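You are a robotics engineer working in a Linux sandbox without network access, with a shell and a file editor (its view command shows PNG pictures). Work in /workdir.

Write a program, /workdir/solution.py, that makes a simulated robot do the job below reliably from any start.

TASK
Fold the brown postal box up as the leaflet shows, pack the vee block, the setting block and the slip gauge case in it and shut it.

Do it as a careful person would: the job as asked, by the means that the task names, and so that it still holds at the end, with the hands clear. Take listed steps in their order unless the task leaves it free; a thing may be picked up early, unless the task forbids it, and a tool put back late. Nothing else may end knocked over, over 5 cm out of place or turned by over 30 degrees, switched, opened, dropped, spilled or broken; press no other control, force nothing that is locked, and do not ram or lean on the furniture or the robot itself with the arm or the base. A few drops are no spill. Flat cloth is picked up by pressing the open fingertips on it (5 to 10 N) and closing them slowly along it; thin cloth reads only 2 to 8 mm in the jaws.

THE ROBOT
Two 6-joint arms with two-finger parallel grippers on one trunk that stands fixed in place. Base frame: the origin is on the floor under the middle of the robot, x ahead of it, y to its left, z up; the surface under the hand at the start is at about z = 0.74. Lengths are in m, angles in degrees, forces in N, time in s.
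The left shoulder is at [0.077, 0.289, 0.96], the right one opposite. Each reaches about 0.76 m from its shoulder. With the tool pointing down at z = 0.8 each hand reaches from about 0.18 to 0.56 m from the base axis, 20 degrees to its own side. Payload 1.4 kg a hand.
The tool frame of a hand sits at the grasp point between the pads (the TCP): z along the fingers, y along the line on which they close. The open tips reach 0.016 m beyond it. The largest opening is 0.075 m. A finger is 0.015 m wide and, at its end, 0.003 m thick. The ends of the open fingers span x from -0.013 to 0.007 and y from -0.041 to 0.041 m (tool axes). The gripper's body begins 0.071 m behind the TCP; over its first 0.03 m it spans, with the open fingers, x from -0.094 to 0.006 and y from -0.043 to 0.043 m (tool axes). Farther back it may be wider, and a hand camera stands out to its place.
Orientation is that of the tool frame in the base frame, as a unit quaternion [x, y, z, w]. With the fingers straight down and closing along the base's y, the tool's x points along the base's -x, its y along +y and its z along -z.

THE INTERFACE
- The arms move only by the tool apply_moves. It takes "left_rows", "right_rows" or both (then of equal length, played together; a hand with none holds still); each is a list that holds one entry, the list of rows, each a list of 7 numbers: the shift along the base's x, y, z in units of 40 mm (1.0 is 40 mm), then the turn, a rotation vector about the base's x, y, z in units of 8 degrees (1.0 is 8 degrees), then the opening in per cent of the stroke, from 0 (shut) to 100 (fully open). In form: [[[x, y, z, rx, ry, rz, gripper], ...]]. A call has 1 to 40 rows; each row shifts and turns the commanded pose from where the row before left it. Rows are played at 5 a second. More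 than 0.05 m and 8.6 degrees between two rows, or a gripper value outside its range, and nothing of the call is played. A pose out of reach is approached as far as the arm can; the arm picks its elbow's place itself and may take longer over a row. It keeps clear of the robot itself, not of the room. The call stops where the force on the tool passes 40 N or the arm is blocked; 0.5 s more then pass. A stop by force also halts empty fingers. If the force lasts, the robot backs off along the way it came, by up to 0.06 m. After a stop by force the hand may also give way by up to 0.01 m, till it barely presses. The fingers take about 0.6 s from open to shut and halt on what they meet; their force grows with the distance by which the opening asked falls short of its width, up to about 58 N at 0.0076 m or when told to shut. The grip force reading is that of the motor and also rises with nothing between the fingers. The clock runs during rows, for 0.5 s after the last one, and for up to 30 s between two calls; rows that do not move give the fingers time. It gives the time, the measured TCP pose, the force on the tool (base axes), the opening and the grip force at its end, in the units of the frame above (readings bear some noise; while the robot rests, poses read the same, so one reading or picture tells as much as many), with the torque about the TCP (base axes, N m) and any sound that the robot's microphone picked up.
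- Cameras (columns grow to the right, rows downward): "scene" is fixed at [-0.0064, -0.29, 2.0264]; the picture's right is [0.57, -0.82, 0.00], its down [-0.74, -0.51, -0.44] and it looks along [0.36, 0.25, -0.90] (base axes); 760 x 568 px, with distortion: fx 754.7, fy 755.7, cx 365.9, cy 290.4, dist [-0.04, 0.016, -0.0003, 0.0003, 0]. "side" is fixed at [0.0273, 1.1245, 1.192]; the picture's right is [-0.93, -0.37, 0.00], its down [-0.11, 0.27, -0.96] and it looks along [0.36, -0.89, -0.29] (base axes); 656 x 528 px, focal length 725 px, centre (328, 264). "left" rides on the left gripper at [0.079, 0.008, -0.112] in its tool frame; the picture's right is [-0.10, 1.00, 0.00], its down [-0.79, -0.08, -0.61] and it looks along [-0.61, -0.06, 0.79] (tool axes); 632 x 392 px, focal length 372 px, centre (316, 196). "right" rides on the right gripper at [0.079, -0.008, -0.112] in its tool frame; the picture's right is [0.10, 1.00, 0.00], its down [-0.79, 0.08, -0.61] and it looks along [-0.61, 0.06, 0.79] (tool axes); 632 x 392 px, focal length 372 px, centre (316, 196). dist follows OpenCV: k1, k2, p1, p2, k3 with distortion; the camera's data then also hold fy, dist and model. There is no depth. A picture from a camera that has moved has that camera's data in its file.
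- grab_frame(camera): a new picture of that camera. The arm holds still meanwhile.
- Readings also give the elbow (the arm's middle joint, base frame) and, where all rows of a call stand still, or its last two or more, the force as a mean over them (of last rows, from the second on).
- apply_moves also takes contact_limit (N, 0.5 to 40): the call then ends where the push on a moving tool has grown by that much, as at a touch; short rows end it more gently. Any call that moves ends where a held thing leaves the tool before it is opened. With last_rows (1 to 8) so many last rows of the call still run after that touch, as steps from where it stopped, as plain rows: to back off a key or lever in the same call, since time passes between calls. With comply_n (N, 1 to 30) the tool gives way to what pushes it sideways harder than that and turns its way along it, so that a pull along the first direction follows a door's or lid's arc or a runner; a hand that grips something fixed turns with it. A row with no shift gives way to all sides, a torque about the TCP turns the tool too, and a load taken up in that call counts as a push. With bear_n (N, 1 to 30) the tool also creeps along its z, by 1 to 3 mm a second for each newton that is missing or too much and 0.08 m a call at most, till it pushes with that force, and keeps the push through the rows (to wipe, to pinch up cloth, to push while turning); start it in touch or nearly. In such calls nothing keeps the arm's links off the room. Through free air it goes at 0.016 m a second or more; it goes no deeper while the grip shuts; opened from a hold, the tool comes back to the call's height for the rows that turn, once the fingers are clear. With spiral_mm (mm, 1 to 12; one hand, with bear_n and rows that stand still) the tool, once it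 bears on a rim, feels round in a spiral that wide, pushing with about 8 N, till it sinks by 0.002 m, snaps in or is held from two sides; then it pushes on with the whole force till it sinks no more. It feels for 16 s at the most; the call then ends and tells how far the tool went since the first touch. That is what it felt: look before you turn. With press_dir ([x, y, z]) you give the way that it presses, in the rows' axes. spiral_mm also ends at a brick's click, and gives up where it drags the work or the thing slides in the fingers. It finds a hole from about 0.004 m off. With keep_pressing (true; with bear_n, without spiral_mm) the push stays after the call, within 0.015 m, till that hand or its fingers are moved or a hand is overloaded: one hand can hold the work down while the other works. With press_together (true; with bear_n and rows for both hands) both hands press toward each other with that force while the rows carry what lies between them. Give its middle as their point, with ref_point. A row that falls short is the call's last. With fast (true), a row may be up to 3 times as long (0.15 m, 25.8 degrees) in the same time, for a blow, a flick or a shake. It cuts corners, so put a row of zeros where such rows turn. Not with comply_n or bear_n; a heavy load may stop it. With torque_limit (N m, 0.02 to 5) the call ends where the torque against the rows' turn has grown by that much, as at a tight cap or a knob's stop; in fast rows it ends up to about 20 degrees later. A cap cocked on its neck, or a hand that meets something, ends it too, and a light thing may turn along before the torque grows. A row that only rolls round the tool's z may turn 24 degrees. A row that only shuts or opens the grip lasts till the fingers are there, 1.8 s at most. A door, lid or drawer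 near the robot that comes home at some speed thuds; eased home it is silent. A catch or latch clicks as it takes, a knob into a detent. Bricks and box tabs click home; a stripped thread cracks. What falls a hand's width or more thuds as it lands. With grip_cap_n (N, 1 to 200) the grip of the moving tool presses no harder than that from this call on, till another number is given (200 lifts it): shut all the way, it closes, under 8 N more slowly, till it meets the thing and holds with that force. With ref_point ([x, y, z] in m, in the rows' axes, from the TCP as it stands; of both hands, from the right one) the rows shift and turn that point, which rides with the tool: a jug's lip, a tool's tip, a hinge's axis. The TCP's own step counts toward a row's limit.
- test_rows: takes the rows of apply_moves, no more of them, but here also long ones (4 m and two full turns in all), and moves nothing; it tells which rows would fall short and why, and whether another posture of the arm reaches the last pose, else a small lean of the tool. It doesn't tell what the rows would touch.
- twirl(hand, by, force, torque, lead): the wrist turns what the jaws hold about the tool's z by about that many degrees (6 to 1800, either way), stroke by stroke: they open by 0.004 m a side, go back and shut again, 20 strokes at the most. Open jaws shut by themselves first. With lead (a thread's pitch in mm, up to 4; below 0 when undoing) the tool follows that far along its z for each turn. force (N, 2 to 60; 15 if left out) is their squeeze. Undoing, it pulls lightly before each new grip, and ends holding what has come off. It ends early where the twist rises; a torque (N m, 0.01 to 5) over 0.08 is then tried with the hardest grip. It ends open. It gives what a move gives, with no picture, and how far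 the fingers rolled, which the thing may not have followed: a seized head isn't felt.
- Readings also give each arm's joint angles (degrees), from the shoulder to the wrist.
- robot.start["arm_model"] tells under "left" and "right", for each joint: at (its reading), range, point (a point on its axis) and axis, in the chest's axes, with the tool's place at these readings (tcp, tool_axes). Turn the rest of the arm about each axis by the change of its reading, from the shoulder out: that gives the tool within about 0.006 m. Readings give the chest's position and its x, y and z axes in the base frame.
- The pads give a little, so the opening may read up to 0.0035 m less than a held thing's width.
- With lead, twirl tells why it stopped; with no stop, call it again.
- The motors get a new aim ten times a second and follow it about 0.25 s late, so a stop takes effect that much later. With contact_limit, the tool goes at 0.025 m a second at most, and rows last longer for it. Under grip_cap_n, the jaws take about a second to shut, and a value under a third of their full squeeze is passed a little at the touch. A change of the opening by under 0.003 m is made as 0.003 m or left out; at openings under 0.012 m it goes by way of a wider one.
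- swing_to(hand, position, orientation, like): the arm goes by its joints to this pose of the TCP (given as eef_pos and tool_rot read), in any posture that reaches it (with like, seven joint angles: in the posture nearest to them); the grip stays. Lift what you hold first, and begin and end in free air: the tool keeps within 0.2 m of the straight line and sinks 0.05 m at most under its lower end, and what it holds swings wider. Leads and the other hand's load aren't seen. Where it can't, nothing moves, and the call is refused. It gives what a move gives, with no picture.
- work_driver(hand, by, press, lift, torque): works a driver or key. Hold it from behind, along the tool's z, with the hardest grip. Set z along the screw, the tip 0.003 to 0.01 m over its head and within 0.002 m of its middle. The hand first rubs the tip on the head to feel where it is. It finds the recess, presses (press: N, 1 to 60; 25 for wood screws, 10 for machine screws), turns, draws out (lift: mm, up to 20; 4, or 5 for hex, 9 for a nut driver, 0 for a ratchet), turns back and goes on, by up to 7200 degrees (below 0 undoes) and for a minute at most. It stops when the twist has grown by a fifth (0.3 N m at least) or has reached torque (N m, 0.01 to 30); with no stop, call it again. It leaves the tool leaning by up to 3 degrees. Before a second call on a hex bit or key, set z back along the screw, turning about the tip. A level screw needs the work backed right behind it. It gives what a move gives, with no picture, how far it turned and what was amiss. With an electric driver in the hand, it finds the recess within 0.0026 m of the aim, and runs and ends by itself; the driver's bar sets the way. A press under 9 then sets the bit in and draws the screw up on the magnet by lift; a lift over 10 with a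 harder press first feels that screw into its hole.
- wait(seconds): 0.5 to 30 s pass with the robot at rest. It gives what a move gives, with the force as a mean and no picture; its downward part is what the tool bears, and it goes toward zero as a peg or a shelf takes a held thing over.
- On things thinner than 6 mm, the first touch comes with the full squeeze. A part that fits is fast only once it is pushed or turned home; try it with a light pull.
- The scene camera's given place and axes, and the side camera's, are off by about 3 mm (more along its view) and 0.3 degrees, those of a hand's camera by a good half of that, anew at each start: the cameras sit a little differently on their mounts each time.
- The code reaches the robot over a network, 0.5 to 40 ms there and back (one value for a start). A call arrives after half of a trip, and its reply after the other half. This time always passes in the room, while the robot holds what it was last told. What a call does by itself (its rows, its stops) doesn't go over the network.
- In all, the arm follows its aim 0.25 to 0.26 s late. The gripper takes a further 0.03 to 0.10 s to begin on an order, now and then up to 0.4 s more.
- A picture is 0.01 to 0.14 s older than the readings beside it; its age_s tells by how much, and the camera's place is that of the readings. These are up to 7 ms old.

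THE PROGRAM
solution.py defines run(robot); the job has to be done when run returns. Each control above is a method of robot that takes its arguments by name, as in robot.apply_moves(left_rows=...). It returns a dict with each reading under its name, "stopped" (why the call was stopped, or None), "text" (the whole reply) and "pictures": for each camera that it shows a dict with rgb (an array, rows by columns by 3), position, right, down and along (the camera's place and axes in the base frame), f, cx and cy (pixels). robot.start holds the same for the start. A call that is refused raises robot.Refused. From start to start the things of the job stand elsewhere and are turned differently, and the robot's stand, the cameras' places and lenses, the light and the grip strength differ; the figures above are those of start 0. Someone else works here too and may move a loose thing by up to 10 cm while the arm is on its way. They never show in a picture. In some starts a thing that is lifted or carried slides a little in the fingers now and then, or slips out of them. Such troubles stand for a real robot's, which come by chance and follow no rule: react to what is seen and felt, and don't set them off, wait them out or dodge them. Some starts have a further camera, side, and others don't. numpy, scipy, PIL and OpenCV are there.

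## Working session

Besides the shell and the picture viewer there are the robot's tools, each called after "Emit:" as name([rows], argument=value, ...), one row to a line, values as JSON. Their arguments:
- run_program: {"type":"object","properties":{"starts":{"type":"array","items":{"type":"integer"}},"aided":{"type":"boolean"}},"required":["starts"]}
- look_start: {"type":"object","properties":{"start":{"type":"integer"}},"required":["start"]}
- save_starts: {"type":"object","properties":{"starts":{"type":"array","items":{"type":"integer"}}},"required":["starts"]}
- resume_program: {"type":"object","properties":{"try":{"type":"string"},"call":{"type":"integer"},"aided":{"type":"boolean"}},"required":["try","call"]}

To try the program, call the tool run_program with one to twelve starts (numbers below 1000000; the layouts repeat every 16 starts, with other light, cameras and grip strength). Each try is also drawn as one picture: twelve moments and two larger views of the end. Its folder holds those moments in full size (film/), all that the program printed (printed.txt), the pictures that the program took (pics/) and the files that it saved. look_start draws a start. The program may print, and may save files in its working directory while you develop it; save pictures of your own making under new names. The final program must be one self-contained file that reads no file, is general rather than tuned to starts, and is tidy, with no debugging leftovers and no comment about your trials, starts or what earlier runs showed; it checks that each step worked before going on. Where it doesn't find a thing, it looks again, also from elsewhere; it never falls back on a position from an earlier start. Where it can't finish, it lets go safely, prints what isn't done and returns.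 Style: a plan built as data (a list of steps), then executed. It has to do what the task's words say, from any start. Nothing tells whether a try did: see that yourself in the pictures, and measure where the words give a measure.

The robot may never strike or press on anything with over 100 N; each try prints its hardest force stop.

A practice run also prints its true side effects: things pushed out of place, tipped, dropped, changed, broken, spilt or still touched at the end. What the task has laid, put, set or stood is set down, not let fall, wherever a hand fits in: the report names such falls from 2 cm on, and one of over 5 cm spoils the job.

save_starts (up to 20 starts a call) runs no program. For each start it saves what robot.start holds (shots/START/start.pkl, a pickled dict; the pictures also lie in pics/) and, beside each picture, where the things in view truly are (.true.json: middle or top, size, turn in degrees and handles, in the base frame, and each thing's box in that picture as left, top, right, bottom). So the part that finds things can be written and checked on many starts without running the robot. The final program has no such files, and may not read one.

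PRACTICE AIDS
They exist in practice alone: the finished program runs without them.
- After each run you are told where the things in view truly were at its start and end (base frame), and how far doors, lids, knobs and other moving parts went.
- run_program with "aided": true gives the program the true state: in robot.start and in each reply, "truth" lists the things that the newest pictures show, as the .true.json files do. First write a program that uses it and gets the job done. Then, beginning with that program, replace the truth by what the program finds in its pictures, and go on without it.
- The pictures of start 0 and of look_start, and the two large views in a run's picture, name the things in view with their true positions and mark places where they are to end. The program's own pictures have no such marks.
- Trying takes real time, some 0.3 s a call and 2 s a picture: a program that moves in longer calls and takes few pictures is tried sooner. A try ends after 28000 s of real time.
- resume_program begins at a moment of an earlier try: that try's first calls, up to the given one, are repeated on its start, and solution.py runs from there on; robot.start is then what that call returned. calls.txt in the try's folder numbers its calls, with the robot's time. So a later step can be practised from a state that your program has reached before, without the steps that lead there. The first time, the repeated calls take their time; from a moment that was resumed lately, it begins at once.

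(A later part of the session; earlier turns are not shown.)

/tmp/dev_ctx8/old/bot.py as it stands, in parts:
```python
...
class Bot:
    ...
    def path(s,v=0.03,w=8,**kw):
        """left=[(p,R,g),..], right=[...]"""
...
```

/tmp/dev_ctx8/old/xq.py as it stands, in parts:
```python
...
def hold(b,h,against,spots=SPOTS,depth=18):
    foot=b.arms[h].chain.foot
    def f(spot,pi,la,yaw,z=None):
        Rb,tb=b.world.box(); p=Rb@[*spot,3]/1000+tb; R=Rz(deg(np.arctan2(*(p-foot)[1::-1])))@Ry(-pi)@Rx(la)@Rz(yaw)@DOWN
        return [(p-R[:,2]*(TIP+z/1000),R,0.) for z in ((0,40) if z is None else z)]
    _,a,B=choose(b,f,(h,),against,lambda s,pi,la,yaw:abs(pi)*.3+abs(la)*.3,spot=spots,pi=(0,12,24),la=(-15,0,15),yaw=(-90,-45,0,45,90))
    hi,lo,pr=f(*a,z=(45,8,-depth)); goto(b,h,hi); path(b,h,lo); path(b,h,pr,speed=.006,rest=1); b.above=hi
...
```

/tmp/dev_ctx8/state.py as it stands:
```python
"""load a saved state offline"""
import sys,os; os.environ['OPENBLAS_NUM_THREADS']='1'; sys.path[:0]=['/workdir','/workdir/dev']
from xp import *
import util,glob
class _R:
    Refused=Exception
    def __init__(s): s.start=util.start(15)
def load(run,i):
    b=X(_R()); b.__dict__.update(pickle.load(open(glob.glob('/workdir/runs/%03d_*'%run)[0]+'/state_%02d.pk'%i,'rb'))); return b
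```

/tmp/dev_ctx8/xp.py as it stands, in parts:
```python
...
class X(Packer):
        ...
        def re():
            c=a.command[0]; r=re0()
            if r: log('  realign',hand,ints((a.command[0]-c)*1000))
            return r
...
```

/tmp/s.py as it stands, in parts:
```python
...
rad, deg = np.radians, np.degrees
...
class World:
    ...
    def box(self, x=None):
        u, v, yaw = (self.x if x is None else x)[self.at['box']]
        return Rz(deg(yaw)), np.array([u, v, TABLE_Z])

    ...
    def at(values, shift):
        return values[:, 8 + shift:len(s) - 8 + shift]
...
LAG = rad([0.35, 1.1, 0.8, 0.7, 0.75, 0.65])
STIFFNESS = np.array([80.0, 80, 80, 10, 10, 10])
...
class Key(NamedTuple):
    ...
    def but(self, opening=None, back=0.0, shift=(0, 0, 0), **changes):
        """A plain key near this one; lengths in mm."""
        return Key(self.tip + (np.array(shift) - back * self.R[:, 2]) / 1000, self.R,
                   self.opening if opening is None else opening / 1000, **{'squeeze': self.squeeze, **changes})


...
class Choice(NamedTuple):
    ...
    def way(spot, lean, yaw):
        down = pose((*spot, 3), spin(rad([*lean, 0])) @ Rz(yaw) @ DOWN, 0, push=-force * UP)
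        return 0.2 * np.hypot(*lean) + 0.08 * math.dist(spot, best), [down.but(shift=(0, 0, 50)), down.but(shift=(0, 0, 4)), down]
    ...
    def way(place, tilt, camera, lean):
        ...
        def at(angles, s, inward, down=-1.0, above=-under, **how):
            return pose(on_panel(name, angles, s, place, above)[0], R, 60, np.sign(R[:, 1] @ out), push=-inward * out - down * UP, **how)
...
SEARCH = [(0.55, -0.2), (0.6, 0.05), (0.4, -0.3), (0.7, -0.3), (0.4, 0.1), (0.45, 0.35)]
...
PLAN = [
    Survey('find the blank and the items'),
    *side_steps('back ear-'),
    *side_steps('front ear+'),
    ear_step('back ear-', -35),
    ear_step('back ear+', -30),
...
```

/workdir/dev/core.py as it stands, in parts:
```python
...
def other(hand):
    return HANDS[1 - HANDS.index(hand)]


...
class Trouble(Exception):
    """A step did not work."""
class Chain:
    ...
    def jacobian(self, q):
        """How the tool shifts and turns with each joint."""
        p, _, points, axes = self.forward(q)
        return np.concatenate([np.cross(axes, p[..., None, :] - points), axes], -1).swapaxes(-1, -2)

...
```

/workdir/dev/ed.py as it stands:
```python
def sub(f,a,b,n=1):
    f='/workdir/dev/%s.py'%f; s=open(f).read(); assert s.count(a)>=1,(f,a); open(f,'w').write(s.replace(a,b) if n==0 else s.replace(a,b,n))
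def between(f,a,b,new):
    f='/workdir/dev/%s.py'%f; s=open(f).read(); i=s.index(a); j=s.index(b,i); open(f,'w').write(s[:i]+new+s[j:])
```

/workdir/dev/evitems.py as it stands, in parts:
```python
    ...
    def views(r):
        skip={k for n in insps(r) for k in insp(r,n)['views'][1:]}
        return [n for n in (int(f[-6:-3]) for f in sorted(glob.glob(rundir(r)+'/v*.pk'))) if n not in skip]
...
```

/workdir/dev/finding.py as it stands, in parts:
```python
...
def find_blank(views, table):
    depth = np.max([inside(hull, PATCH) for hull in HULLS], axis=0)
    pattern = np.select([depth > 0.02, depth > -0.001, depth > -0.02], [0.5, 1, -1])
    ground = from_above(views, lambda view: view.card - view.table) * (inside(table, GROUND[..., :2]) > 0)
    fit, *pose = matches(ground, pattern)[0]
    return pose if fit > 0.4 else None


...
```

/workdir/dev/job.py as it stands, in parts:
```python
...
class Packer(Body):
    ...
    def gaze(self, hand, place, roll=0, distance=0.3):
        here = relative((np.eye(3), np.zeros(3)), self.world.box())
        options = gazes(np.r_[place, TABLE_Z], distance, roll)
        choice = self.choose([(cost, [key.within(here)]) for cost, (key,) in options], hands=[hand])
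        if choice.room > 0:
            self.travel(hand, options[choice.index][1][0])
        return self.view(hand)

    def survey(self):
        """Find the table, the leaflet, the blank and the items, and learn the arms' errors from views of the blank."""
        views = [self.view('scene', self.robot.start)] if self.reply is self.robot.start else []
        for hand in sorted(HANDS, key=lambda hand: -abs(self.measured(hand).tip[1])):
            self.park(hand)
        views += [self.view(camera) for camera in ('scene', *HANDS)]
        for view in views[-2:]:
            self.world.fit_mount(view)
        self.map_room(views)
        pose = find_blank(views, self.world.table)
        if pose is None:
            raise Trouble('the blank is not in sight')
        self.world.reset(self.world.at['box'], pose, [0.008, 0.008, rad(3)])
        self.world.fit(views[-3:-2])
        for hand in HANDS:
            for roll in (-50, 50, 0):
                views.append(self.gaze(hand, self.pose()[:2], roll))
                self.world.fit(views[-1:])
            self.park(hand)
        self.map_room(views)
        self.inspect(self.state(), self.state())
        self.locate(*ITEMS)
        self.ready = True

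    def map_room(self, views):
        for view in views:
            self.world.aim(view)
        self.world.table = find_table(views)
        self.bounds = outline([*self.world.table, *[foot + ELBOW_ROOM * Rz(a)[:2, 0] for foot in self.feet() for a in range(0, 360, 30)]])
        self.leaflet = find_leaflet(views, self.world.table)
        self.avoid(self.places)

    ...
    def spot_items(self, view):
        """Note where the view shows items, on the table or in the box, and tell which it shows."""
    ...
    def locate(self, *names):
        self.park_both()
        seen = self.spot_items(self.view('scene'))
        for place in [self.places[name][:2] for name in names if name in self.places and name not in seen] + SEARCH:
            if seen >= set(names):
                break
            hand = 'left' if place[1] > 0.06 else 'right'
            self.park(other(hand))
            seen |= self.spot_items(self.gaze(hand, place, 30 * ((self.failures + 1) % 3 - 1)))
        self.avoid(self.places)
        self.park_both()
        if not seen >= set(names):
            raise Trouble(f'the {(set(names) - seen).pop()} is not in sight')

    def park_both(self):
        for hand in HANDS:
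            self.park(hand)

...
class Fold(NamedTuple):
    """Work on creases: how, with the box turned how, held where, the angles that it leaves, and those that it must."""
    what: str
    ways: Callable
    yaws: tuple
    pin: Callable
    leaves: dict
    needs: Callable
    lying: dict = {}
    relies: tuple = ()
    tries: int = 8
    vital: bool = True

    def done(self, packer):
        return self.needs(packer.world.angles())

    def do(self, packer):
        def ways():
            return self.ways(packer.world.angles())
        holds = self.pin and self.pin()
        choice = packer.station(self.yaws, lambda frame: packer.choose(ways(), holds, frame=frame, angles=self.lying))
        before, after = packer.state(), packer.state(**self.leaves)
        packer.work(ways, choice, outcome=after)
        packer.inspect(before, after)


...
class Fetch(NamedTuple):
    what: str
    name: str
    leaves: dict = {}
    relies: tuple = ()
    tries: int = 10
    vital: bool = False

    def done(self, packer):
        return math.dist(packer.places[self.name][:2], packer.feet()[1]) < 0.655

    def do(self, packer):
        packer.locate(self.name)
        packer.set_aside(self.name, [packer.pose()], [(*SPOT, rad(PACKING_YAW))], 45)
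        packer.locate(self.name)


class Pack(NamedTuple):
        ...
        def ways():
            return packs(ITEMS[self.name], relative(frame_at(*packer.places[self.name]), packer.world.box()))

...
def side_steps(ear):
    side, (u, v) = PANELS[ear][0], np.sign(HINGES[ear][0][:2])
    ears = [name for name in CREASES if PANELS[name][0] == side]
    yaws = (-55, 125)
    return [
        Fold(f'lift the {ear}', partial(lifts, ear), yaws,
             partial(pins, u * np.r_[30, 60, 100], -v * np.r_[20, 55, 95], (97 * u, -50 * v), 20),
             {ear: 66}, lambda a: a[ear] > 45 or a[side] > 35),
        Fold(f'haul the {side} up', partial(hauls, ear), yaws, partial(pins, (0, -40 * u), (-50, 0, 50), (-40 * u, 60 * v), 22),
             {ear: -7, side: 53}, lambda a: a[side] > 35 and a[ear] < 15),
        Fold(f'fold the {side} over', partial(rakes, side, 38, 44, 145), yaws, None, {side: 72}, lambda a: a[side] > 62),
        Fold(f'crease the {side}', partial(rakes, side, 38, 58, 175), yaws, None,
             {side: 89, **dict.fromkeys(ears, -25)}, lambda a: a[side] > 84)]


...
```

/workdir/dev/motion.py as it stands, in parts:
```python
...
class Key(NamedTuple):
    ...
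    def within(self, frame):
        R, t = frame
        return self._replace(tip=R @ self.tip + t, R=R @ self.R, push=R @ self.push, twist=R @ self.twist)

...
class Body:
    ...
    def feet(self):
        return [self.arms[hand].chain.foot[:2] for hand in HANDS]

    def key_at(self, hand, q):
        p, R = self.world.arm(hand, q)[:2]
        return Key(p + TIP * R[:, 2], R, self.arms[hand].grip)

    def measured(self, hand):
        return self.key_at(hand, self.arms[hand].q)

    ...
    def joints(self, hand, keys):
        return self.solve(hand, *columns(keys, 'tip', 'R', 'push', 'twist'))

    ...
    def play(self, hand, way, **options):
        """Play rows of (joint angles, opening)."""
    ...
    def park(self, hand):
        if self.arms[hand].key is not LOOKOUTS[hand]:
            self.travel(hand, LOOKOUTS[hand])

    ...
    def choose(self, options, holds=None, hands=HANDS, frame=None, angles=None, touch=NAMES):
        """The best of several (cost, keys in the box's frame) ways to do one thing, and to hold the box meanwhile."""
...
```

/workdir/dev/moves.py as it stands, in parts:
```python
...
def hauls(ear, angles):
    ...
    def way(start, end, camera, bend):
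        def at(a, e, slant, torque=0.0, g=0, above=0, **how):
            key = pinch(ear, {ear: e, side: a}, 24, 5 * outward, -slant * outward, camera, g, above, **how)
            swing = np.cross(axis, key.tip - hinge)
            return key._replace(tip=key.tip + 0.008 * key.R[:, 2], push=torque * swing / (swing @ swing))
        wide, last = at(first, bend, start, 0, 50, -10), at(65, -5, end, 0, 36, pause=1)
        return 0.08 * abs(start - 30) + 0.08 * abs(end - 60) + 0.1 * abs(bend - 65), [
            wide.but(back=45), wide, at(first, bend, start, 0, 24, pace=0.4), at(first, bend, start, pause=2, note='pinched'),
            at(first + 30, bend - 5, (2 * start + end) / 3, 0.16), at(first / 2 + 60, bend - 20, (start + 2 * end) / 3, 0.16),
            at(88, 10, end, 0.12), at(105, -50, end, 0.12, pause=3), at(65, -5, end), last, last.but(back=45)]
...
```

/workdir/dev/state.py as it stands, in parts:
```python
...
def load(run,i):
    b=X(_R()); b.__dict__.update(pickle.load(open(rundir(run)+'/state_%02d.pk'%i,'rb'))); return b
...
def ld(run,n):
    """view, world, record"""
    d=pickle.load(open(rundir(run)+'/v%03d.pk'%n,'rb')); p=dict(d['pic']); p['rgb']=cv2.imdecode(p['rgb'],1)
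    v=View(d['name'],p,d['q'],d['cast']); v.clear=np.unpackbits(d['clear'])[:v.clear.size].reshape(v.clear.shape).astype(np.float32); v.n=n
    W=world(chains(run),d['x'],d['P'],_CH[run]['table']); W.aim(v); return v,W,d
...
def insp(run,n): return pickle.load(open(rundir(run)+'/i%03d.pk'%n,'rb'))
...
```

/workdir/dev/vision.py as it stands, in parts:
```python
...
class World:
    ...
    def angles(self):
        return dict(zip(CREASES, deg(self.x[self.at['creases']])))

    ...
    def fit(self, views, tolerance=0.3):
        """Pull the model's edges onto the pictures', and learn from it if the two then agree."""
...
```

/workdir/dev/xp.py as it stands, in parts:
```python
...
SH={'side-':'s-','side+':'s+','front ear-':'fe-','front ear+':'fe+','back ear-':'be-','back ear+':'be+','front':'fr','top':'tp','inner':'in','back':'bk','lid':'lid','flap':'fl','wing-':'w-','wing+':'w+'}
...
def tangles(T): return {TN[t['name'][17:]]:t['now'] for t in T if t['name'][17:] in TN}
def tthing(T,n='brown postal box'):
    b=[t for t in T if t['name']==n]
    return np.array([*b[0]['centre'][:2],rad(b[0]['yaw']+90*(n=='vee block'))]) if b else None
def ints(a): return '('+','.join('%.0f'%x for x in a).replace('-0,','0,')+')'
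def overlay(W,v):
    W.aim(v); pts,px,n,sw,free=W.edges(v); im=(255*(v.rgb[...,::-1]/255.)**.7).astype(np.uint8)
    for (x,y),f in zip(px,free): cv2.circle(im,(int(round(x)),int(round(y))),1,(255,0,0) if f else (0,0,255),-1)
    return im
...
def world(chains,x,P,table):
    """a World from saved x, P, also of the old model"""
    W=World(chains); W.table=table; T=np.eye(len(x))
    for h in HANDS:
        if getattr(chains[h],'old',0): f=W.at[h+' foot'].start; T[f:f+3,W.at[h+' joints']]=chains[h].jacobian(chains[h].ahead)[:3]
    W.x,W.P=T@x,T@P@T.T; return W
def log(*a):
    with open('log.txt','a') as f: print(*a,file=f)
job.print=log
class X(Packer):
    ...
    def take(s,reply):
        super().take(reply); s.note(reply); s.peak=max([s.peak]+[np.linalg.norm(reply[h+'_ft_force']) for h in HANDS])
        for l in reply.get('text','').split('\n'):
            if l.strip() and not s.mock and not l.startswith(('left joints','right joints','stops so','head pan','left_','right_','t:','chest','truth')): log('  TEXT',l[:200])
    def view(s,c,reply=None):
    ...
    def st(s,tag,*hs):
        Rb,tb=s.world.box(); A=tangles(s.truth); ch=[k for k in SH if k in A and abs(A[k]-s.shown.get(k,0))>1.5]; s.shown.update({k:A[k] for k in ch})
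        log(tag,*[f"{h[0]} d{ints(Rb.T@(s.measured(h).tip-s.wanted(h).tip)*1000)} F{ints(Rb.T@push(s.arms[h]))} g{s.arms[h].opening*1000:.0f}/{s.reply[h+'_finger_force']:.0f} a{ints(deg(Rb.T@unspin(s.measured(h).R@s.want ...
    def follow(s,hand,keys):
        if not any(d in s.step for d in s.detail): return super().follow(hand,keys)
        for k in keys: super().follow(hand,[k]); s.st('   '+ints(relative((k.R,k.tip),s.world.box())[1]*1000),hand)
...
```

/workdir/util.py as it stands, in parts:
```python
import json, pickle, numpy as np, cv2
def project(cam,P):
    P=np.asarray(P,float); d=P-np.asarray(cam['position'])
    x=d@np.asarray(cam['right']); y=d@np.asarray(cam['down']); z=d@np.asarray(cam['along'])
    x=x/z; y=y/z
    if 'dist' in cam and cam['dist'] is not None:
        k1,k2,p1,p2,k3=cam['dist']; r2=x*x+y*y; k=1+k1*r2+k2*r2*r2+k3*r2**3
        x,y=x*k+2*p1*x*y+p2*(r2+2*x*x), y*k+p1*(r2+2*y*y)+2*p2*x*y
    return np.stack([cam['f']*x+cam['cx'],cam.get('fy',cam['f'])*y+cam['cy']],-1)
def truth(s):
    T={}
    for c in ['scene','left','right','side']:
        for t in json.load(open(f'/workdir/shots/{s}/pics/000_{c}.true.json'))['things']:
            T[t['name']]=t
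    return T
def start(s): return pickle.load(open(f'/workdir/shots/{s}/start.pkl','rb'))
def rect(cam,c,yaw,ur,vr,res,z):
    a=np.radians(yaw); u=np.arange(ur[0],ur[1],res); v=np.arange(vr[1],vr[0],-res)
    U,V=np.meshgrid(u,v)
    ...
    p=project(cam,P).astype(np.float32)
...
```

```bash
cd /workdir && python3 - <<'E'
import sys; sys.path.insert(0,'dev')
from ed import *
sub('xp',"""    def follow(s,hand,keys):""","""    def play(s,hand,way,**o):
        f0=np.array(s.reply[hand+'_ft_force']); Rb,tb=s.world.box(); loc=lambda k:ints(Rb.T@(k.tip-tb)*1000); a=loc(s.measured(hand))
        try: super().play(hand,way,**o)
        except Trouble as e:
            m=re.search(r'row (\\d+)',str(e)); r=min(int(m[1]),len(way))-1 if m else 0
            log('    STOP',hand[0],'rows',len(way),'fast'*('fast' in o),a,'->',loc(s.measured(hand)),'cmd',loc(s.key_at(hand,way[r][0])),'F0',ints(Rb.T@f0),'F',ints(Rb.T@s.reply[hand+'_ft_force']),'q',ints(deg(s.arms[hand].q)),'g%.0f'%(1000*s.arms[hand].opening)); raise
    def follow(s,hand,keys):""")
sub('xp',"""if l.strip() and not s.mock and not l.startswith(('left joints',""","""if l.strip() and not s.mock and not ('passed its limit' in l) and not l.startswith(('left joints',""")
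sub('xp',"""job.print=log""","""job.print=lambda *a:log(*[re.sub(r' \\(the readings are.*|the force on the tool passed its ','',str(x)) for x in a])""")
E
grep -h -A3 "^[26] haul" runs/1[3-5]*/log.txt | grep "Fold.do" | sed -E 's/.*ways (\w+).*#([0-9]+).*/\1 \2/' | sort | uniq -c | sort -rn | head; python3 - <<'E'
import sys; sys.path.insert(0,'/workdir/dev')
from state import *
I=[]
for run,n in (((159,21),30),((159,26),53),((159,27),26),((159,21),33),((159,26),56),((159,27),28)):
    v,W,d=ld(run,n); I.append(overlay(W,v)); A=tangles(d['truth']); print(run,n,{SH[k]:round(a) for k,a in A.items() if abs(a)>3},{SH[k]:round(a) for k,a in W.angles().items() if abs(a)>6},ints(deg(d['q'])))
cv2.imwrite('v/a.png',np.vstack([np.hstack(I[:3]),np.hstack(I[3:])]))
E
```

```text
     19 left 36
     10 right 18
      9 right 35
      3 right 23
      3 right 22
      2 left 41
      1 right 39
(159, 21) 30 {'be-': 67} {'be-': 70} (23,21,138,-4,75,78)
(159, 26) 53 {'fe-': -40, 's-': 92, 'be-': -23, 'fe+': 66} {'s-': 89, 'fe+': 67, 'fe-': -39, 'be-': -23} (38,21,132,-14,84,94)
(159, 27) 26 {'be-': 59} {'be-': 60} (23,40,87,59,85,-54)
(159, 21) 33 {'be-': 67} {'be-': 66} (-7,-13,117,70,68,-72)
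(159, 26) 56 {'fe-': -40, 's-': 92, 'be-': -23, 'fe+': 66} {'s-': 89, 'fe+': 64, 'fe-': -39, 'be-': -23} (-8,-23,121,65,69,-71)
(159, 27) 28 {'be-': 45} {'be-': 59} (-20,-4,107,75,76,-93)
```

View /workdir/v/a.png

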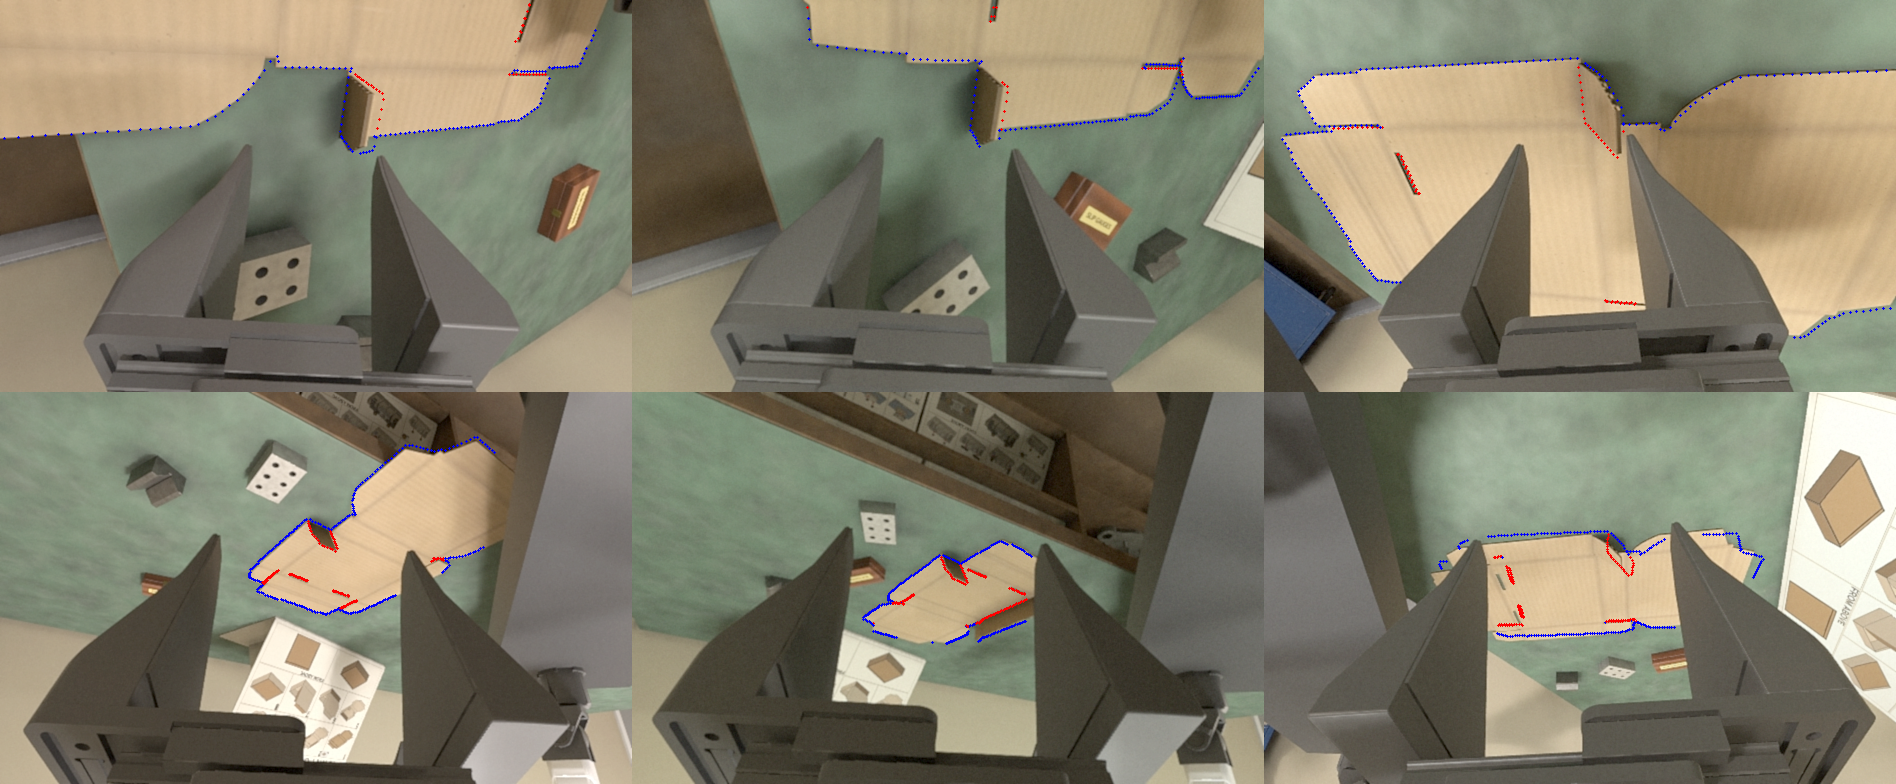

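```bash
cd /workdir && sed -n 140,409p dev/moves.py
```

```text
            return pose(tip, grip.R, opening, -np.sign(grip.R[:, 1] @ axes[:, 2]), **how)
        wide, free = behind(0, 15, 60), at(max(last, 20 - now) if last < 0 else 0.6 * last, rest, 30, pause=1)._replace(R=at(last, rest).R)
        return 0.1 * early + 0.2 * (140 - top) + 0.05 * abs(first - 15), [
            wide.but(back=45), wide, behind(first, 2, 40), behind(first, 2, 16, pace=0.3), grip,
            *[at(*both) for both in np.linspace((first, start), (last, top), 5)[1:-1]],
            at(last, top, pause=4), at(last, (top + rest) / 2), at(last, rest), at(last, rest, 20), free, free.but(back=45)]
    if name == 'flap':
        return variants(way, along=(-30, 0, 30), grasp=lid_grasps(upper), early=(20, 35),
                        lifts=[(6, -34), (6, -17)], top=np.r_[131, 139] - 0.15 * now)
    return variants(way, along=[38 * upper], grasp=lid_grasps(upper), early=(15, 30, 45), lifts=[(by, by) for by in (8, 20, 35)], top=(120, 140))


def presses(angles):
    """Press on the top of the front wall with the shut fingers."""
    def way(place, across, along, yaw):
        on = pose((place, -66.5, 43), Ry(along) @ Rx(across) @ Rz(yaw) @ DOWN, 0)
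        return 0.5 * abs(across) + 0.2 * abs(along) + 0.05 * abs(place), [
            on.but(shift=45 * UP), on.but(shift=6 * UP, note='settle'), on, on.but(push=-7 * UP, pause=1, note='borne'),
            on.but(push=-27 * UP, pause=3), on, on.but(shift=45 * UP)]
    return variants(way, place=(-30, 0, 30), across=(-12, 0, 12), along=(-15, 0, 15), yaw=(90, 270))


def levels(angles):
    """Press the tray back down when the box has come to rest on its lid."""
    def way(lean, yaw):
        keys = [pose(1000 * put(bend('back', -share * angles['back']), on_blank((0, 25))) + 4 * UP, Rx(-lean) @ Rz(yaw) @ DOWN, 0, pace=0.4)
                for share in (1.3, 0.8, 0.4, 0.1)]
        return 0.2 * abs(lean - 30), [keys[0].but(back=50), *keys, keys[-1].but(back=70)]
    return variants(way, lean=(20, 30, 40), yaw=range(0, 360, 45))


def crimps(ear, angles):
    """Sweep an ear round with one finger while the other keeps outside the side, then squeeze the two flat together."""
    hinge, axes = on_panel(ear, {PANELS[ear][0]: 90}, 0)
    out, inward = axes[:, 0], axes[:, 2]
    now = rad(angles[ear])

    def way(lean, tilt):
        R = about(out, lean) @ about(np.cross(UP, out), tilt) @ hand_axes(-UP, -out)

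        def at(beyond, within, opening, push=(0, 0), **how):
            return pose(hinge - 5 * UP + beyond * out + within * inward, R, opening, np.sign(R[:, 1] @ inward),
                        push=push[0] * out + push[1] * inward, squeeze=8, **how)
        far = 36 + 0.4 * max(-tilt, 0)
        first = at(far, min(47 * math.sin(now) - 22, 0), 14)
        free, last = at(20, 20, 34, pause=1), at(-30, -24, 0).but(shift=6 * UP)
        return 0.3 * abs(lean) + 0.2 * abs(tilt), [
            first.but(back=50), first, at(far, 0, 14, (0, 1)), at(far - 8, 16, 30, (-1, 1)), at(far / 2 - 10, 26, 42, (-1.5, 0)),
            at(-18, 22, 36, (-1.5, -1), pace=0.7), at(-24, 12, 18, (-1, 0), pace=0.4), at(-24, 5, 0, (-1, 0), pause=5),
            at(-24, 18, 30, pace=0.5), at(0, 24, 38), free, free.but(back=32), last.but(back=26), last,
            last.but(shift=17.5 * inward, push=3.5 * inward, pause=2), last, last.but(back=45)]
    return variants(way, lean=(-12, 0, 12), tilt=(-30, -15, 0, 15, 30))


def strokes(angles, stages, leanings, ending):
    """Lead the inner wall with one finger, while the other keeps outside the front, through stages of (front, top, inner,
    the first's distance from the crease, share of the lean, the other's distance from the front, force inwards, force down)."""
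    now = np.array([angles[name] for name in wall(0, 0, 0)])

    def way(tilt, camera, leaning):
        upright = Ry(tilt) @ hand_axes(-UP, (camera, 0, 0))

        def at(front, top, inner, out=stages[0][3], lean=1, slack=None, inward=0, down=0, above=-2, **how):
            tip, R = on_panel('inner', wall(front, top, inner), out, 0, above)[0], Rx(lean * leaning) @ upright
            foot, axes = on_panel('front', {'front': front}, 0, 0, -1.5)
            opening = 50 if slack is None else (tip - foot) @ axes[:, 2] / abs(R[:, 1] @ axes[:, 2]) + slack
            return pose(tip, R, opening, np.sign(R[1, 1]), push=np.array([0, inward, -down]), pace=0.5 if down < 8 else 0.22,
                        pause=1, squeeze=16, **how)
        first = at(*now, note='settle', above=-18)
        return 0.3 * abs(tilt) + 0.3 * (leanings[0] - leaning), [
            first.but(back=40), first, at(*(now + stages[0][:3]) / 2), *[at(*stage) for stage in stages], *ending(at, upright)]
    return variants(way, tilt=(-24, -12, 0, 12, 24), camera=(-1, 1), leaning=leanings)


def bends(angles):
    """Stand the front up and bend its top over onto the ears."""
    def stage(creases, push):
        bent = 0, angles['top'], angles['inner']
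        return *np.maximum(creases, bent), 25 - sum(bent) / 16, 1, None, push[0] * max(1 - sum(bent) / 60, 0.25), push[1]
    return strokes(angles, [stage(*both) for both in (
        ((70, 8, 5), (2, 0)), ((90, 16, 12), (5, 1)), ((90, 32, 19), (5, 3)), ((90, 45, 27), (2, 5.5)), ((88, 80, 20), (-1.5, 9)),
        ((88, 90, 25), (-2, 14)), ((88, 90, 25), (-2, 14)), ((80, 75, 10), (0, 2)))], (16, 8),
        lambda at, _: [at(60, 57, 2, above=-20), at(60, 57, 2, above=-20).but(back=40)])


def tucks(angles):
    """Catch the front between the fingers and stand it up, roll the inner wall down over the ears, and rock the shut
    fingers so that they drive its tabs into the slots."""
    rest, first = angles['top'] + angles['inner'], max(angles['front'] + 8, 64)

    def stage(front, curl, out, lean, slack, inward, extra=0):
        strain = max(curl - rest, 8)
        top, dip = min(54 + 0.7 * strain, 90), rad(front + rest + strain - 180)
        spring = 6 * min(strain / 70, 1) * (math.cos(dip) + 0.3 * math.sin(dip))
        return front, top, rest + strain - top, out, lean, slack, inward, spring + extra

    def ending(at, R):
        first, low, rocked = (pose((0, -68.2 - lean / 8, 9), Rx(-lean) @ R, 0, squeeze=45) for lean in (6, -1, 21))
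        rock = [rocked.but(push=-12 * UP, pace=0.5, pause=2), rocked.but(push=-6 * UP),
                rocked.but(push=-3 * UP, pause=1, squeeze=3), low.but(pause=1, squeeze=3)]
        return [first.but(12, push=-2.5 * UP, pace=0.4, squeeze=16), first.but(push=-2.5 * UP, pause=4, squeeze=16, note='doubled'),
                first.but(push=-2 * UP, pause=2), low.but(push=2 * UP, pause=4), low.but(pause=2, squeeze=3), low.but(pause=3), *rock,
                low.but(pause=3, note='pinched'), *rock, low.but(30, pause=2), low.but(30, back=58)]
    return strokes(angles, [
        stage(first, 180 - first, 27, 1, 16, 0.5), stage(first, 180 - first, 27, 1, 1, 2), stage(77, 118, 22, 0.7, 0, 3),
        stage(87, 122, 21, 0.35, 0, 3), stage(89, 135, 22, 0.15, 1, 1), stage(90, 146, 25, 0.1, 2, -1),
        stage(90, 154, 27, 0, 3.5, -1, 1)], (36, 30, 24), ending)


def steers(angles, handles, frames, down):
    """Pinch the box by a standing side or ear and take it through frames, bearing down on it."""
    def way(name, along, slant, camera, steep):
        place = along if 'side' in name else 5 * np.sign(HINGES[name][0][0] * HINGES[name][1][0])

        def at(opening, **how):
            return pinch(name, {**angles, name: 93 if angles[name] > 74 else angles[name] + steep}, 18 if 'side' in name else 24, place, slant, camera,
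                         opening, squeeze=45 if down else 30, **how)
        last = at(30, pause=1).within(frames[-1])
        return 0.1 * abs(slant) + 0.1 * steep, [
            at(40).but(back=45), at(40), at(0, pause=2, note='pinched'),
            *[at(0).within(frame)._replace(push=-down * UP) for frame in frames], at(0, pause=1).within(frames[-1]), last, last.but(back=45)]
    return variants(way, name=handles, along=(-35, 0, 35), slant=range(-45, 46, 15), camera=(-1, 1), steep=(5, 20))


def squares(side, angles):
    return steers(angles, [side], [(np.eye(3), np.zeros(3))], 0)


def slides(angles, handles, now, goal):
    """Slide the box from one (x, y, yaw) to another."""
    return steers(angles, handles, [relative(frame_at(*place), frame_at(*now)) for place in np.linspace(now, goal, 5)[1:]], 0)


def rocks(crease, by, angles):
    """Rock the tray over a crease and back, so that the table bends up the panel beyond it."""
    return steers(angles, ['side-', 'side+'], [bend(crease, -by * s) for s in (0.25, 0.5, 0.75, 1, 1, 1, 0.75, 0.5, 0.25, 0)], 5)


def rakes(name, length, anchor, top, angles):
    """Press one finger on the card inside a standing panel, and with the other bend the panel over to `top` degrees."""
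    out, along = on_panel(name, {}, 0)[1].T[:2]
    raised = [{key: s * angles[key] for key in ('back', 'lid')} for s in ((1, 0.6, 0.3, 0) if 'wing' in name else (0,))]
    hold, first = min(length - 4, 0.6 * anchor), min(anchor, 60 - length * math.cos(rad(angles[name])))

    def way(place, tilt, camera):
        def at(lean, opening, down=0, inward=0, state={}, above=1.5, anchor=anchor, **how):
            R = about(out, tilt) @ about(np.cross(UP, out), -lean) @ hand_axes(-UP, camera * along)
            tip = on_panel(name, state, -anchor, place, 1.5)[0] + (above - 1.5) * UP
            return pose(tip, R, opening, -np.sign(R[:, 1] @ out), push=-down * UP - inward * out, squeeze=22, **how)

        def over(angle, **how):
            span = anchor + hold * np.exp(1j * rad(angle))
            return at(deg(np.angle(span)), abs(span), np.interp(angle, (125, 150, 175), (13, 21, 26)), np.interp(angle, (120, 170), (0, 5)), **how)
        near = [at(3, 75, state=state, above=7, anchor=first) for state in raised]
        clear = [at(18, 75, state=state, above=8) for state in raised[::-1]]
        return 0.3 * abs(tilt) + 0.05 * abs(place), [
            near[0].but(shift=45 * UP), *near, near[-1].but(note='settle'), at(3, 75, above=6), at(3, 75, above=0), at(3, 75, 16, -2.5),
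            at(3, anchor + 0.25 * length, 16, -1.5, pace=0.25, pause=2), at(18, 0.95 * anchor + 0.4 * length, 15, -1.5, pace=0.6),
            over(95, pace=0.5), over(120, pace=0.2), *[over(angle, pace=0.4, pause=1) for angle in range(135, top, 15)], over(top, pause=8),
            over(top - 20), at(26, 70, 14, -2, pace=0.3, pause=2), at(18, 75, 14, -2.5), *clear, clear[-1].but(shift=45 * UP)]
    return variants(way, place=(-20, 0, 20), tilt=(-24, -12, 0, 12, 24), camera=(-1, 1))


def over(item, R):
    """A pose near one with these axes from which the camera sees an item steeply and whole."""
    excess = max(deg(math.asin(-R[2, 0])) - 20, 0)
    R = about(R[:, 1], excess) @ R
    return pose(item.size[2] / 2 * UP, R, 75).but(back=75 + 3 * excess, shift=(15 + 3 * excess) * R[:, 0] + (10 + excess / 2) * UP)


def hands_over(item, lying, goal, rise, skews=(0,)):
    """Take an item that lies at one frame and set it down at another, `rise` mm above the table on the way.
    Jaws that close askew turn it square."""
    def way(camera, lean, turn, quarter, skew):
        R = Ry(camera * lean) @ hand_axes(-UP, (camera, 0, 0))
        low = pose((8 * R[0, 2], 0, 4 + 6 * abs(R[0, 2])), R, 0, squeeze=50)
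        start, end = (lying[0] @ Rz(quarter + skew), lying[1]), (goal[0] @ Rz(turn), goal[1])
        swing, loose = unspin(end[0] @ start[0].T), min(item.size[0], item.size[1] + 3) + 7
        gate = end[1] + unit(start[1] - end[1]) * min(0.16, 0.8 * math.dist(start[1], end[1]))
        if end[1][2] > CARD / 2 and gate[1] > 0.07:
            gate = np.array([math.copysign(0.16, gate[0]), 0.07, 0])

        def high(share, place, **how):
            return low.but(shift=rise * UP, push=item.weight * UP, **how).within((spin(share * swing) @ start[0], place * [1, 1, 0]))
        above, beside = [loose + 3] * 2 if lying[1][2] > CARD / 2 else [75, 75 if skew else loose + 16]
        take = [over(item, R), low.but(above, shift=28 * UP, note='settle'), low.but(beside), low.but(pause=4, note='gripped')]
        leave = [low.but(push=-2 * UP, pace=0.5, pause=1, note='set_down'), low.but(loose, pause=3), low.but(loose, shift=80 * UP)]
        return 0.15 * abs(lean - 5) + 0.3 * abs(skew) + quarter / 30, [
            *[key.within(start) for key in take], high(0, start[1], note='trim'), high(0.5, (start[1] + gate) / 2),
            high(1, gate, note='trim'), high(1, end[1], note='trim'), *[key.within(end) for key in leave]]
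    return variants(way, camera=(-1, 1), lean=range(-25, 46, 5 if len(skews) == 1 else 10), turn=(0, 180),
                    quarter=range(0, 180, round(deg(item.period()))), skew=skews)


def packs(item, start):
    return hands_over(item, start, (np.eye(3), item.slot()), 48)


def nudges(item, start, turn, stroke, bearing):
    """Push an item along the table with the shut fingers; the push and the arm's bearing are turned so far from its length."""
    frame, face = (start[0] @ Rz(turn), start[1]), np.abs(Rz(turn)[:2, 0]) @ item.size[:2] / 2

    def way(heading, lean, roll):
        R = Rz(bearing - turn + heading) @ Ry(-lean) @ Rz(roll) @ DOWN
        balls = 1000 * ((FINGER_BALLS[:, :3] * [1, np.sign(R[0, 1]), 1] - TIP * UP) @ R.T + FINGER_BALLS[:, 3:] * [1, 0, -1])
        lead = max(map(tuple, balls[balls[:, 2] < item.size[2] - 10]))
        on = pose((-face - lead[0], 3 * R[1, 2] - lead[1], 11), R, 0)
        drag = item.weight * (np.array([0.4, 0, 0]) + np.array([0.7, 0, -2.2]) * max(-R[0, 2], 0))
        return 0.1 * lean + 0.1 * lead[0], [key.within(frame) for key in (
            over(item, R), on.but(shift=(-9, 0, 35)), on.but(shift=(-10, 0, 10), note='settle'), on.but(shift=(-10, 0, 0)), on.but(pace=0.3),
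            *[on.but(shift=(by, 0, 0), push=drag, pace=0.6, pause=1) for by in (4, stroke)],
            on.but(shift=(stroke - 8, 0, 4)), on.but(back=30, shift=(stroke - 8, 0, 45)))]
    return variants(way, heading=range(-32, 33, 8), lean=FAR_LEANS, roll=range(0, 360, 90))


def draws(shift, spot=(0, 30, 3), force=6, weight=1.5, headings=range(0, 360, 20), leans=(0, 20, 40)):
    """Press on a thing, by default the blank, with the shut fingers and draw it along the table."""
    pull = 0.44 * (force + weight) * unit(shift) - force * UP

    def way(heading, lean, roll):
        on = pose(spot, Rz(heading) @ Ry(-lean) @ Rz(roll) @ DOWN, 0)
        return 0.1 * lean, [
            on.but(shift=60 * UP), on.but(shift=8 * UP, note='settle'), on.but(shift=-2 * UP, pace=0.3), on.but(push=-force * UP),
            on.but(push=pull), on.but(shift=shift, push=pull, pace=0.6, pause=3), on.but(shift=shift, push=-force * UP),
            on.but(shift=shift), on.but(shift=shift + 60 * UP)]
    return variants(way, heading=headings, lean=leans, roll=range(0, 360, 90))


def drags(item, start, shift):
    """Draw an item by its top; the frame at the start has its x along the arm."""
    return [(cost, [key.within(start) for key in (over(item, keys[0].R), *keys)])
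            for cost, keys in draws(shift, (-7, 0, item.size[2] + 3), 8, item.weight, range(-16, 17, 8), FAR_LEANS)]


def shuts(angles):
    """Stroke the lid over so that the back wall leads, draw the flap in with the other finger, and press the lid home."""
    back, lid = angles['back'], angles['lid']
    stages = [(85, 5, 120), (90, 15, 118), (90, 30, 115), (90, 45, 112, 0.8), (90, 58, 110, 0.6)] if lid < 30 else [
        (back + 8, lid + 2, 62), (75, max(lid, 56), 64), (88, 60, 76, 0.8), (90, 64, 92, 0.6)]

    def way(camera, tilt, leaning, place):
        def at(spot, lean, opening=0, push=(0, 0), **how):
            R = Rx(-lean) @ Ry(tilt) @ hand_axes(-UP, (camera, 0, 0))
            return pose((place, *spot[-2:]), R, opening, np.sign(R[1, 1]), push=np.array([0.0, *push]), squeeze=10, **how)

        def behind(back, lid, out, share=1.0, gap=4, **how):
            return at(on_panel('lid', {'back': back, 'lid': lid}, out, 0, -gap)[0], share * leaning, **how)

        def hook(back, gap, **how):
            key = behind(back, lid, 135, 0.8, 1.5, **how)
            return key._replace(tip=key.tip + 0.024 * key.R[:, 2] + [0, gap / 1000, 0])
        first, *rise = [behind(back, lid, stages[0][2], gap=25)] if back + lid > 75 else [
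            hook(back, 22), *[hook(angle, 0, push=(-1, 0)) for angle in np.linspace(back, 80 - lid, 4)]]
        return 0.3 * abs(tilt) + 0.2 * (40 - leaning) + 0.05 * abs(place), [
            first.but(back=40), first, *rise, *[behind(*stage, pace=0.6) for stage in stages], at((-28, 82), 14, 0, (-0.5, -1)),
            at((-28, 82), 12, 52, (-0.5, -1), pause=2), at((-28, 82), -8, 50, (-0.5, -1), pace=0.5, pause=1),
            at((-28, 82), -16, 40, (0, -1), pace=0.4), at((-28, 82), -24, 32, (0.5, -1), pace=0.4),
            at((-26, 82), -30, 26, (2, -1), pace=0.4, pause=2), at((-28, 55), -28, 26, (2, -2), pace=0.4, pause=2),
            at((-30, 54), -14, 32, (0, -2), pace=0.5), at((-30, 52), 12, 40, (0, -2), pause=1),
            at((-30, 43), 10, 40, (0, -3), pace=0.5, pause=2), at((-30, 60), 10, 40), at((0, 140), 10, 40)]
    return variants(way, camera=(-1, 1), tilt=(-24, -12, 0, 12, 24), leaning=(30, 40), place=(-30, 0, 30))


def gazes(target, distance, roll):
    """Point a hand's camera at a place (base frame), with the hand rolled about that far."""
    def way(pitch, yaw, extra):
        R = Rz(yaw) @ Ry(-pitch) @ Rz(roll + extra) @ DOWN
        tip = target - R @ (np.array([-0.35, 0, 0.93]) * distance + [0.079, 0, -0.112 - TIP])
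        return 0.1 * (abs(pitch - 10) + abs(extra)), [Key(tip, R, STROKE)]
    return variants(way, pitch=range(-10, 61, 10), yaw=range(-45, 46, 15), extra=(-20, 0, 20))
```

```bash
cd /workdir && python3 - <<'E'
import sys; sys.path.insert(0,'dev')
from ed import *
sub('moves',"""        wide, last = at(first, bend, start, 0, 50, -10), at(65, -5, end, 0, 36, pause=1)
""","""        off = np.clip(angles[ear] - bend, -30, 30)
        wide, last = at(first, bend, start, 0, 36 + 0.8 * abs(off), 0.4 * off).but(back=3), at(65, -5, end, 0, 36, pause=1)
""")
sub('moves',"""        last = at(30, pause=1).within(frames[-1])
""","""        wide, last = at(35 + 1.2 * steep), at(30, pause=1).within(frames[-1])
""")
sub('moves',"""            at(40).but(back=45), at(40), at(0, pause=2, note='pinched'),""","""            wide.but(back=45), wide, at(0, pause=2, note='pinched'),""")
between('job',"""    return [
        Fold(f'lift the {ear}'""","""        Fold(f'fold the {side} over'""","""    lift = Fold(f'lift the {ear}', partial(lifts, ear), yaws,
                partial(pins, u * np.r_[30, 60, 100], -v * np.r_[20, 55, 95], (97 * u, -50 * v), 20),
                {ear: 66}, lambda a: a[ear] > 45 or a[side] > 35)
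    return [
        lift,
        Fold(f'haul the {side} up', partial(hauls, ear), yaws, partial(pins, (0, -40 * u), (-50, 0, 50), (-40 * u, 60 * v), 22),
             {ear: -7, side: 53}, lambda a: a[side] > 35 and a[ear] < 15, relies=[lift]),
""")
E
python3 - <<'E'
import sys; sys.path.insert(0,'/workdir/dev')
from state import *
b=load((159,29),26); I=insp((159,29),126); b.world.x[:17]=I['est']; st=PLAN[26]
c=b.choose(st.ways(b.world.angles()),st.pin(),angles=st.lying); print(c[:4],c.why); k=c.hold[-1]; print(ints(k.tip*1000),k.R[:,2],k.R[:,0])
q=b.joints('right',[x.within(b.world.box()) for x in c.hold])[0]; print(deg(q))
print({SH[k]:round(a) for k,a in b.world.angles().items()})
v,W,d=ld((159,29),129); print({SH[k]:round(a) for k,a in tangles(d['truth']).items()},tthing(d['truth'])*[1000,1000,57.3],I['true'][:3]*[1000,1000,57.3])
ch=b.arms['right'].chain
for x in q:
    J=ch.jacobian(x); C=J@np.diag(1/STIFFNESS)@J.T; print('kz',1e-3/C[2,2],'fric',np.abs(np.linalg.inv(J.T)[:3]*(STIFFNESS*LAG)).sum(1))
E
```

```text
(np.float64(110.09342834364438), np.float64(15.74342834364439), 'left', np.int64(63)) joints 16
(-30,-10,3) [ 0.  0. -1.] [-0.7  0.7  0. ]
[[42.7 58.6 55.9 67.3 90.9 69.2]
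 [42.7 62.2 59.7 59.9 90.9 69.3]
 [42.8 67.1 62.1 58.  94.2 69.3]]
{'fr': 90, 'tp': 90, 'in': 90, 'bk': 40, 'lid': 0, 'fl': 0, 's+': 90, 's-': 90, 'fe+': 90, 'fe-': 90, 'be+': 85, 'be-': 81, 'w+': 0, 'w-': 55}
{'fe+': 90, 's-': 92, 'fe-': 90, 's+': 91, 'in': 89, 'fr': 89, 'tp': 90, 'be-': 87, 'bk': 38, 'be+': 86, 'w-': 56, 'lid': 2, 'fl': -2, 'w+': 1} [401.  72.  20.] [401.  70.  20.]
kz 0.2975960118052756 fric [16.2 15.2  4.3]
kz 0.30142648988780063 fric [15.  14.1  3.9]
kz 0.3371103058121036 fric [14.1 13.5  3.7]
```

```bash
cd /workdir && python3 - <<'E'
import sys; sys.path.insert(0,'dev')
from ed import *
sub('job',"""        self.map_room(views)
        pose = find_blank(views, self.world.table)
        if pose is None:
            raise Trouble('the blank is not in sight')
""","""        self.map_room(views)
        places = iter(SEARCH)
        while (pose := find_blank(views, self.world.table)) is None:
            if (place := next(places, None)) is None:
                raise Trouble('the blank is not in sight')
            views.insert(0, self.search(place))
""")
sub('job',"""            hand = 'left' if place[1] > 0.06 else 'right'
            self.park(other(hand))
            seen |= self.spot_items(self.gaze(hand, place, 30 * ((self.failures + 1) % 3 - 1)))
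""","""            seen |= self.spot_items(self.search(place))
""")
sub('job',"""    def survey(self):""","""    def search(self, place):
        hand = 'left' if place[1] > 0.06 else 'right'
        self.park(other(hand))
        return self.gaze(hand, place, 30 * ((self.failures + 1) % 3 - 1))

    def survey(self):""")
sub('job',"""        self.world.fit(views[-3:-2])
""","""        self.world.fit(views[-3:-2])
        self.park_both()
""")
sub('job',"packer.feet()[1]) < 0.655","packer.feet()[1]) < 0.685")
sub('job',"    tries: int = 10\n","    tries: int = 8\n")
E
python3 dev/mock.py 4 11 2>&1 | cut -c1-300; cat dev/build.py
```

```text
left: []
left: []
4 moves 3 aside 4 0 tight [] | [] LEFT [] t=832 real=45
11 moves 4 aside 5 0 tight [] | [] LEFT [] t=807 real=44
"""concatenate the modules into solution.py"""
import re,sys
out=['''"""Folds the postal box as its leaflet shows, packs the three items in it and shuts it."""''']
for m in 'core model vision shape finding motion moves job'.split():
    s=open(f'/workdir/dev/{m}.py').read()
    out.append(re.sub(r'^from \w+ import \*\n','',s).strip())
text=out[0]+'\n'+'\n\n\n'.join(out[1:])+'\n'
compile(text,'solution.py','exec')
open(sys.argv[1] if len(sys.argv)>1 else '/workdir/solution.py','w').write(text); print(text.count('\n'),'lines')
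```

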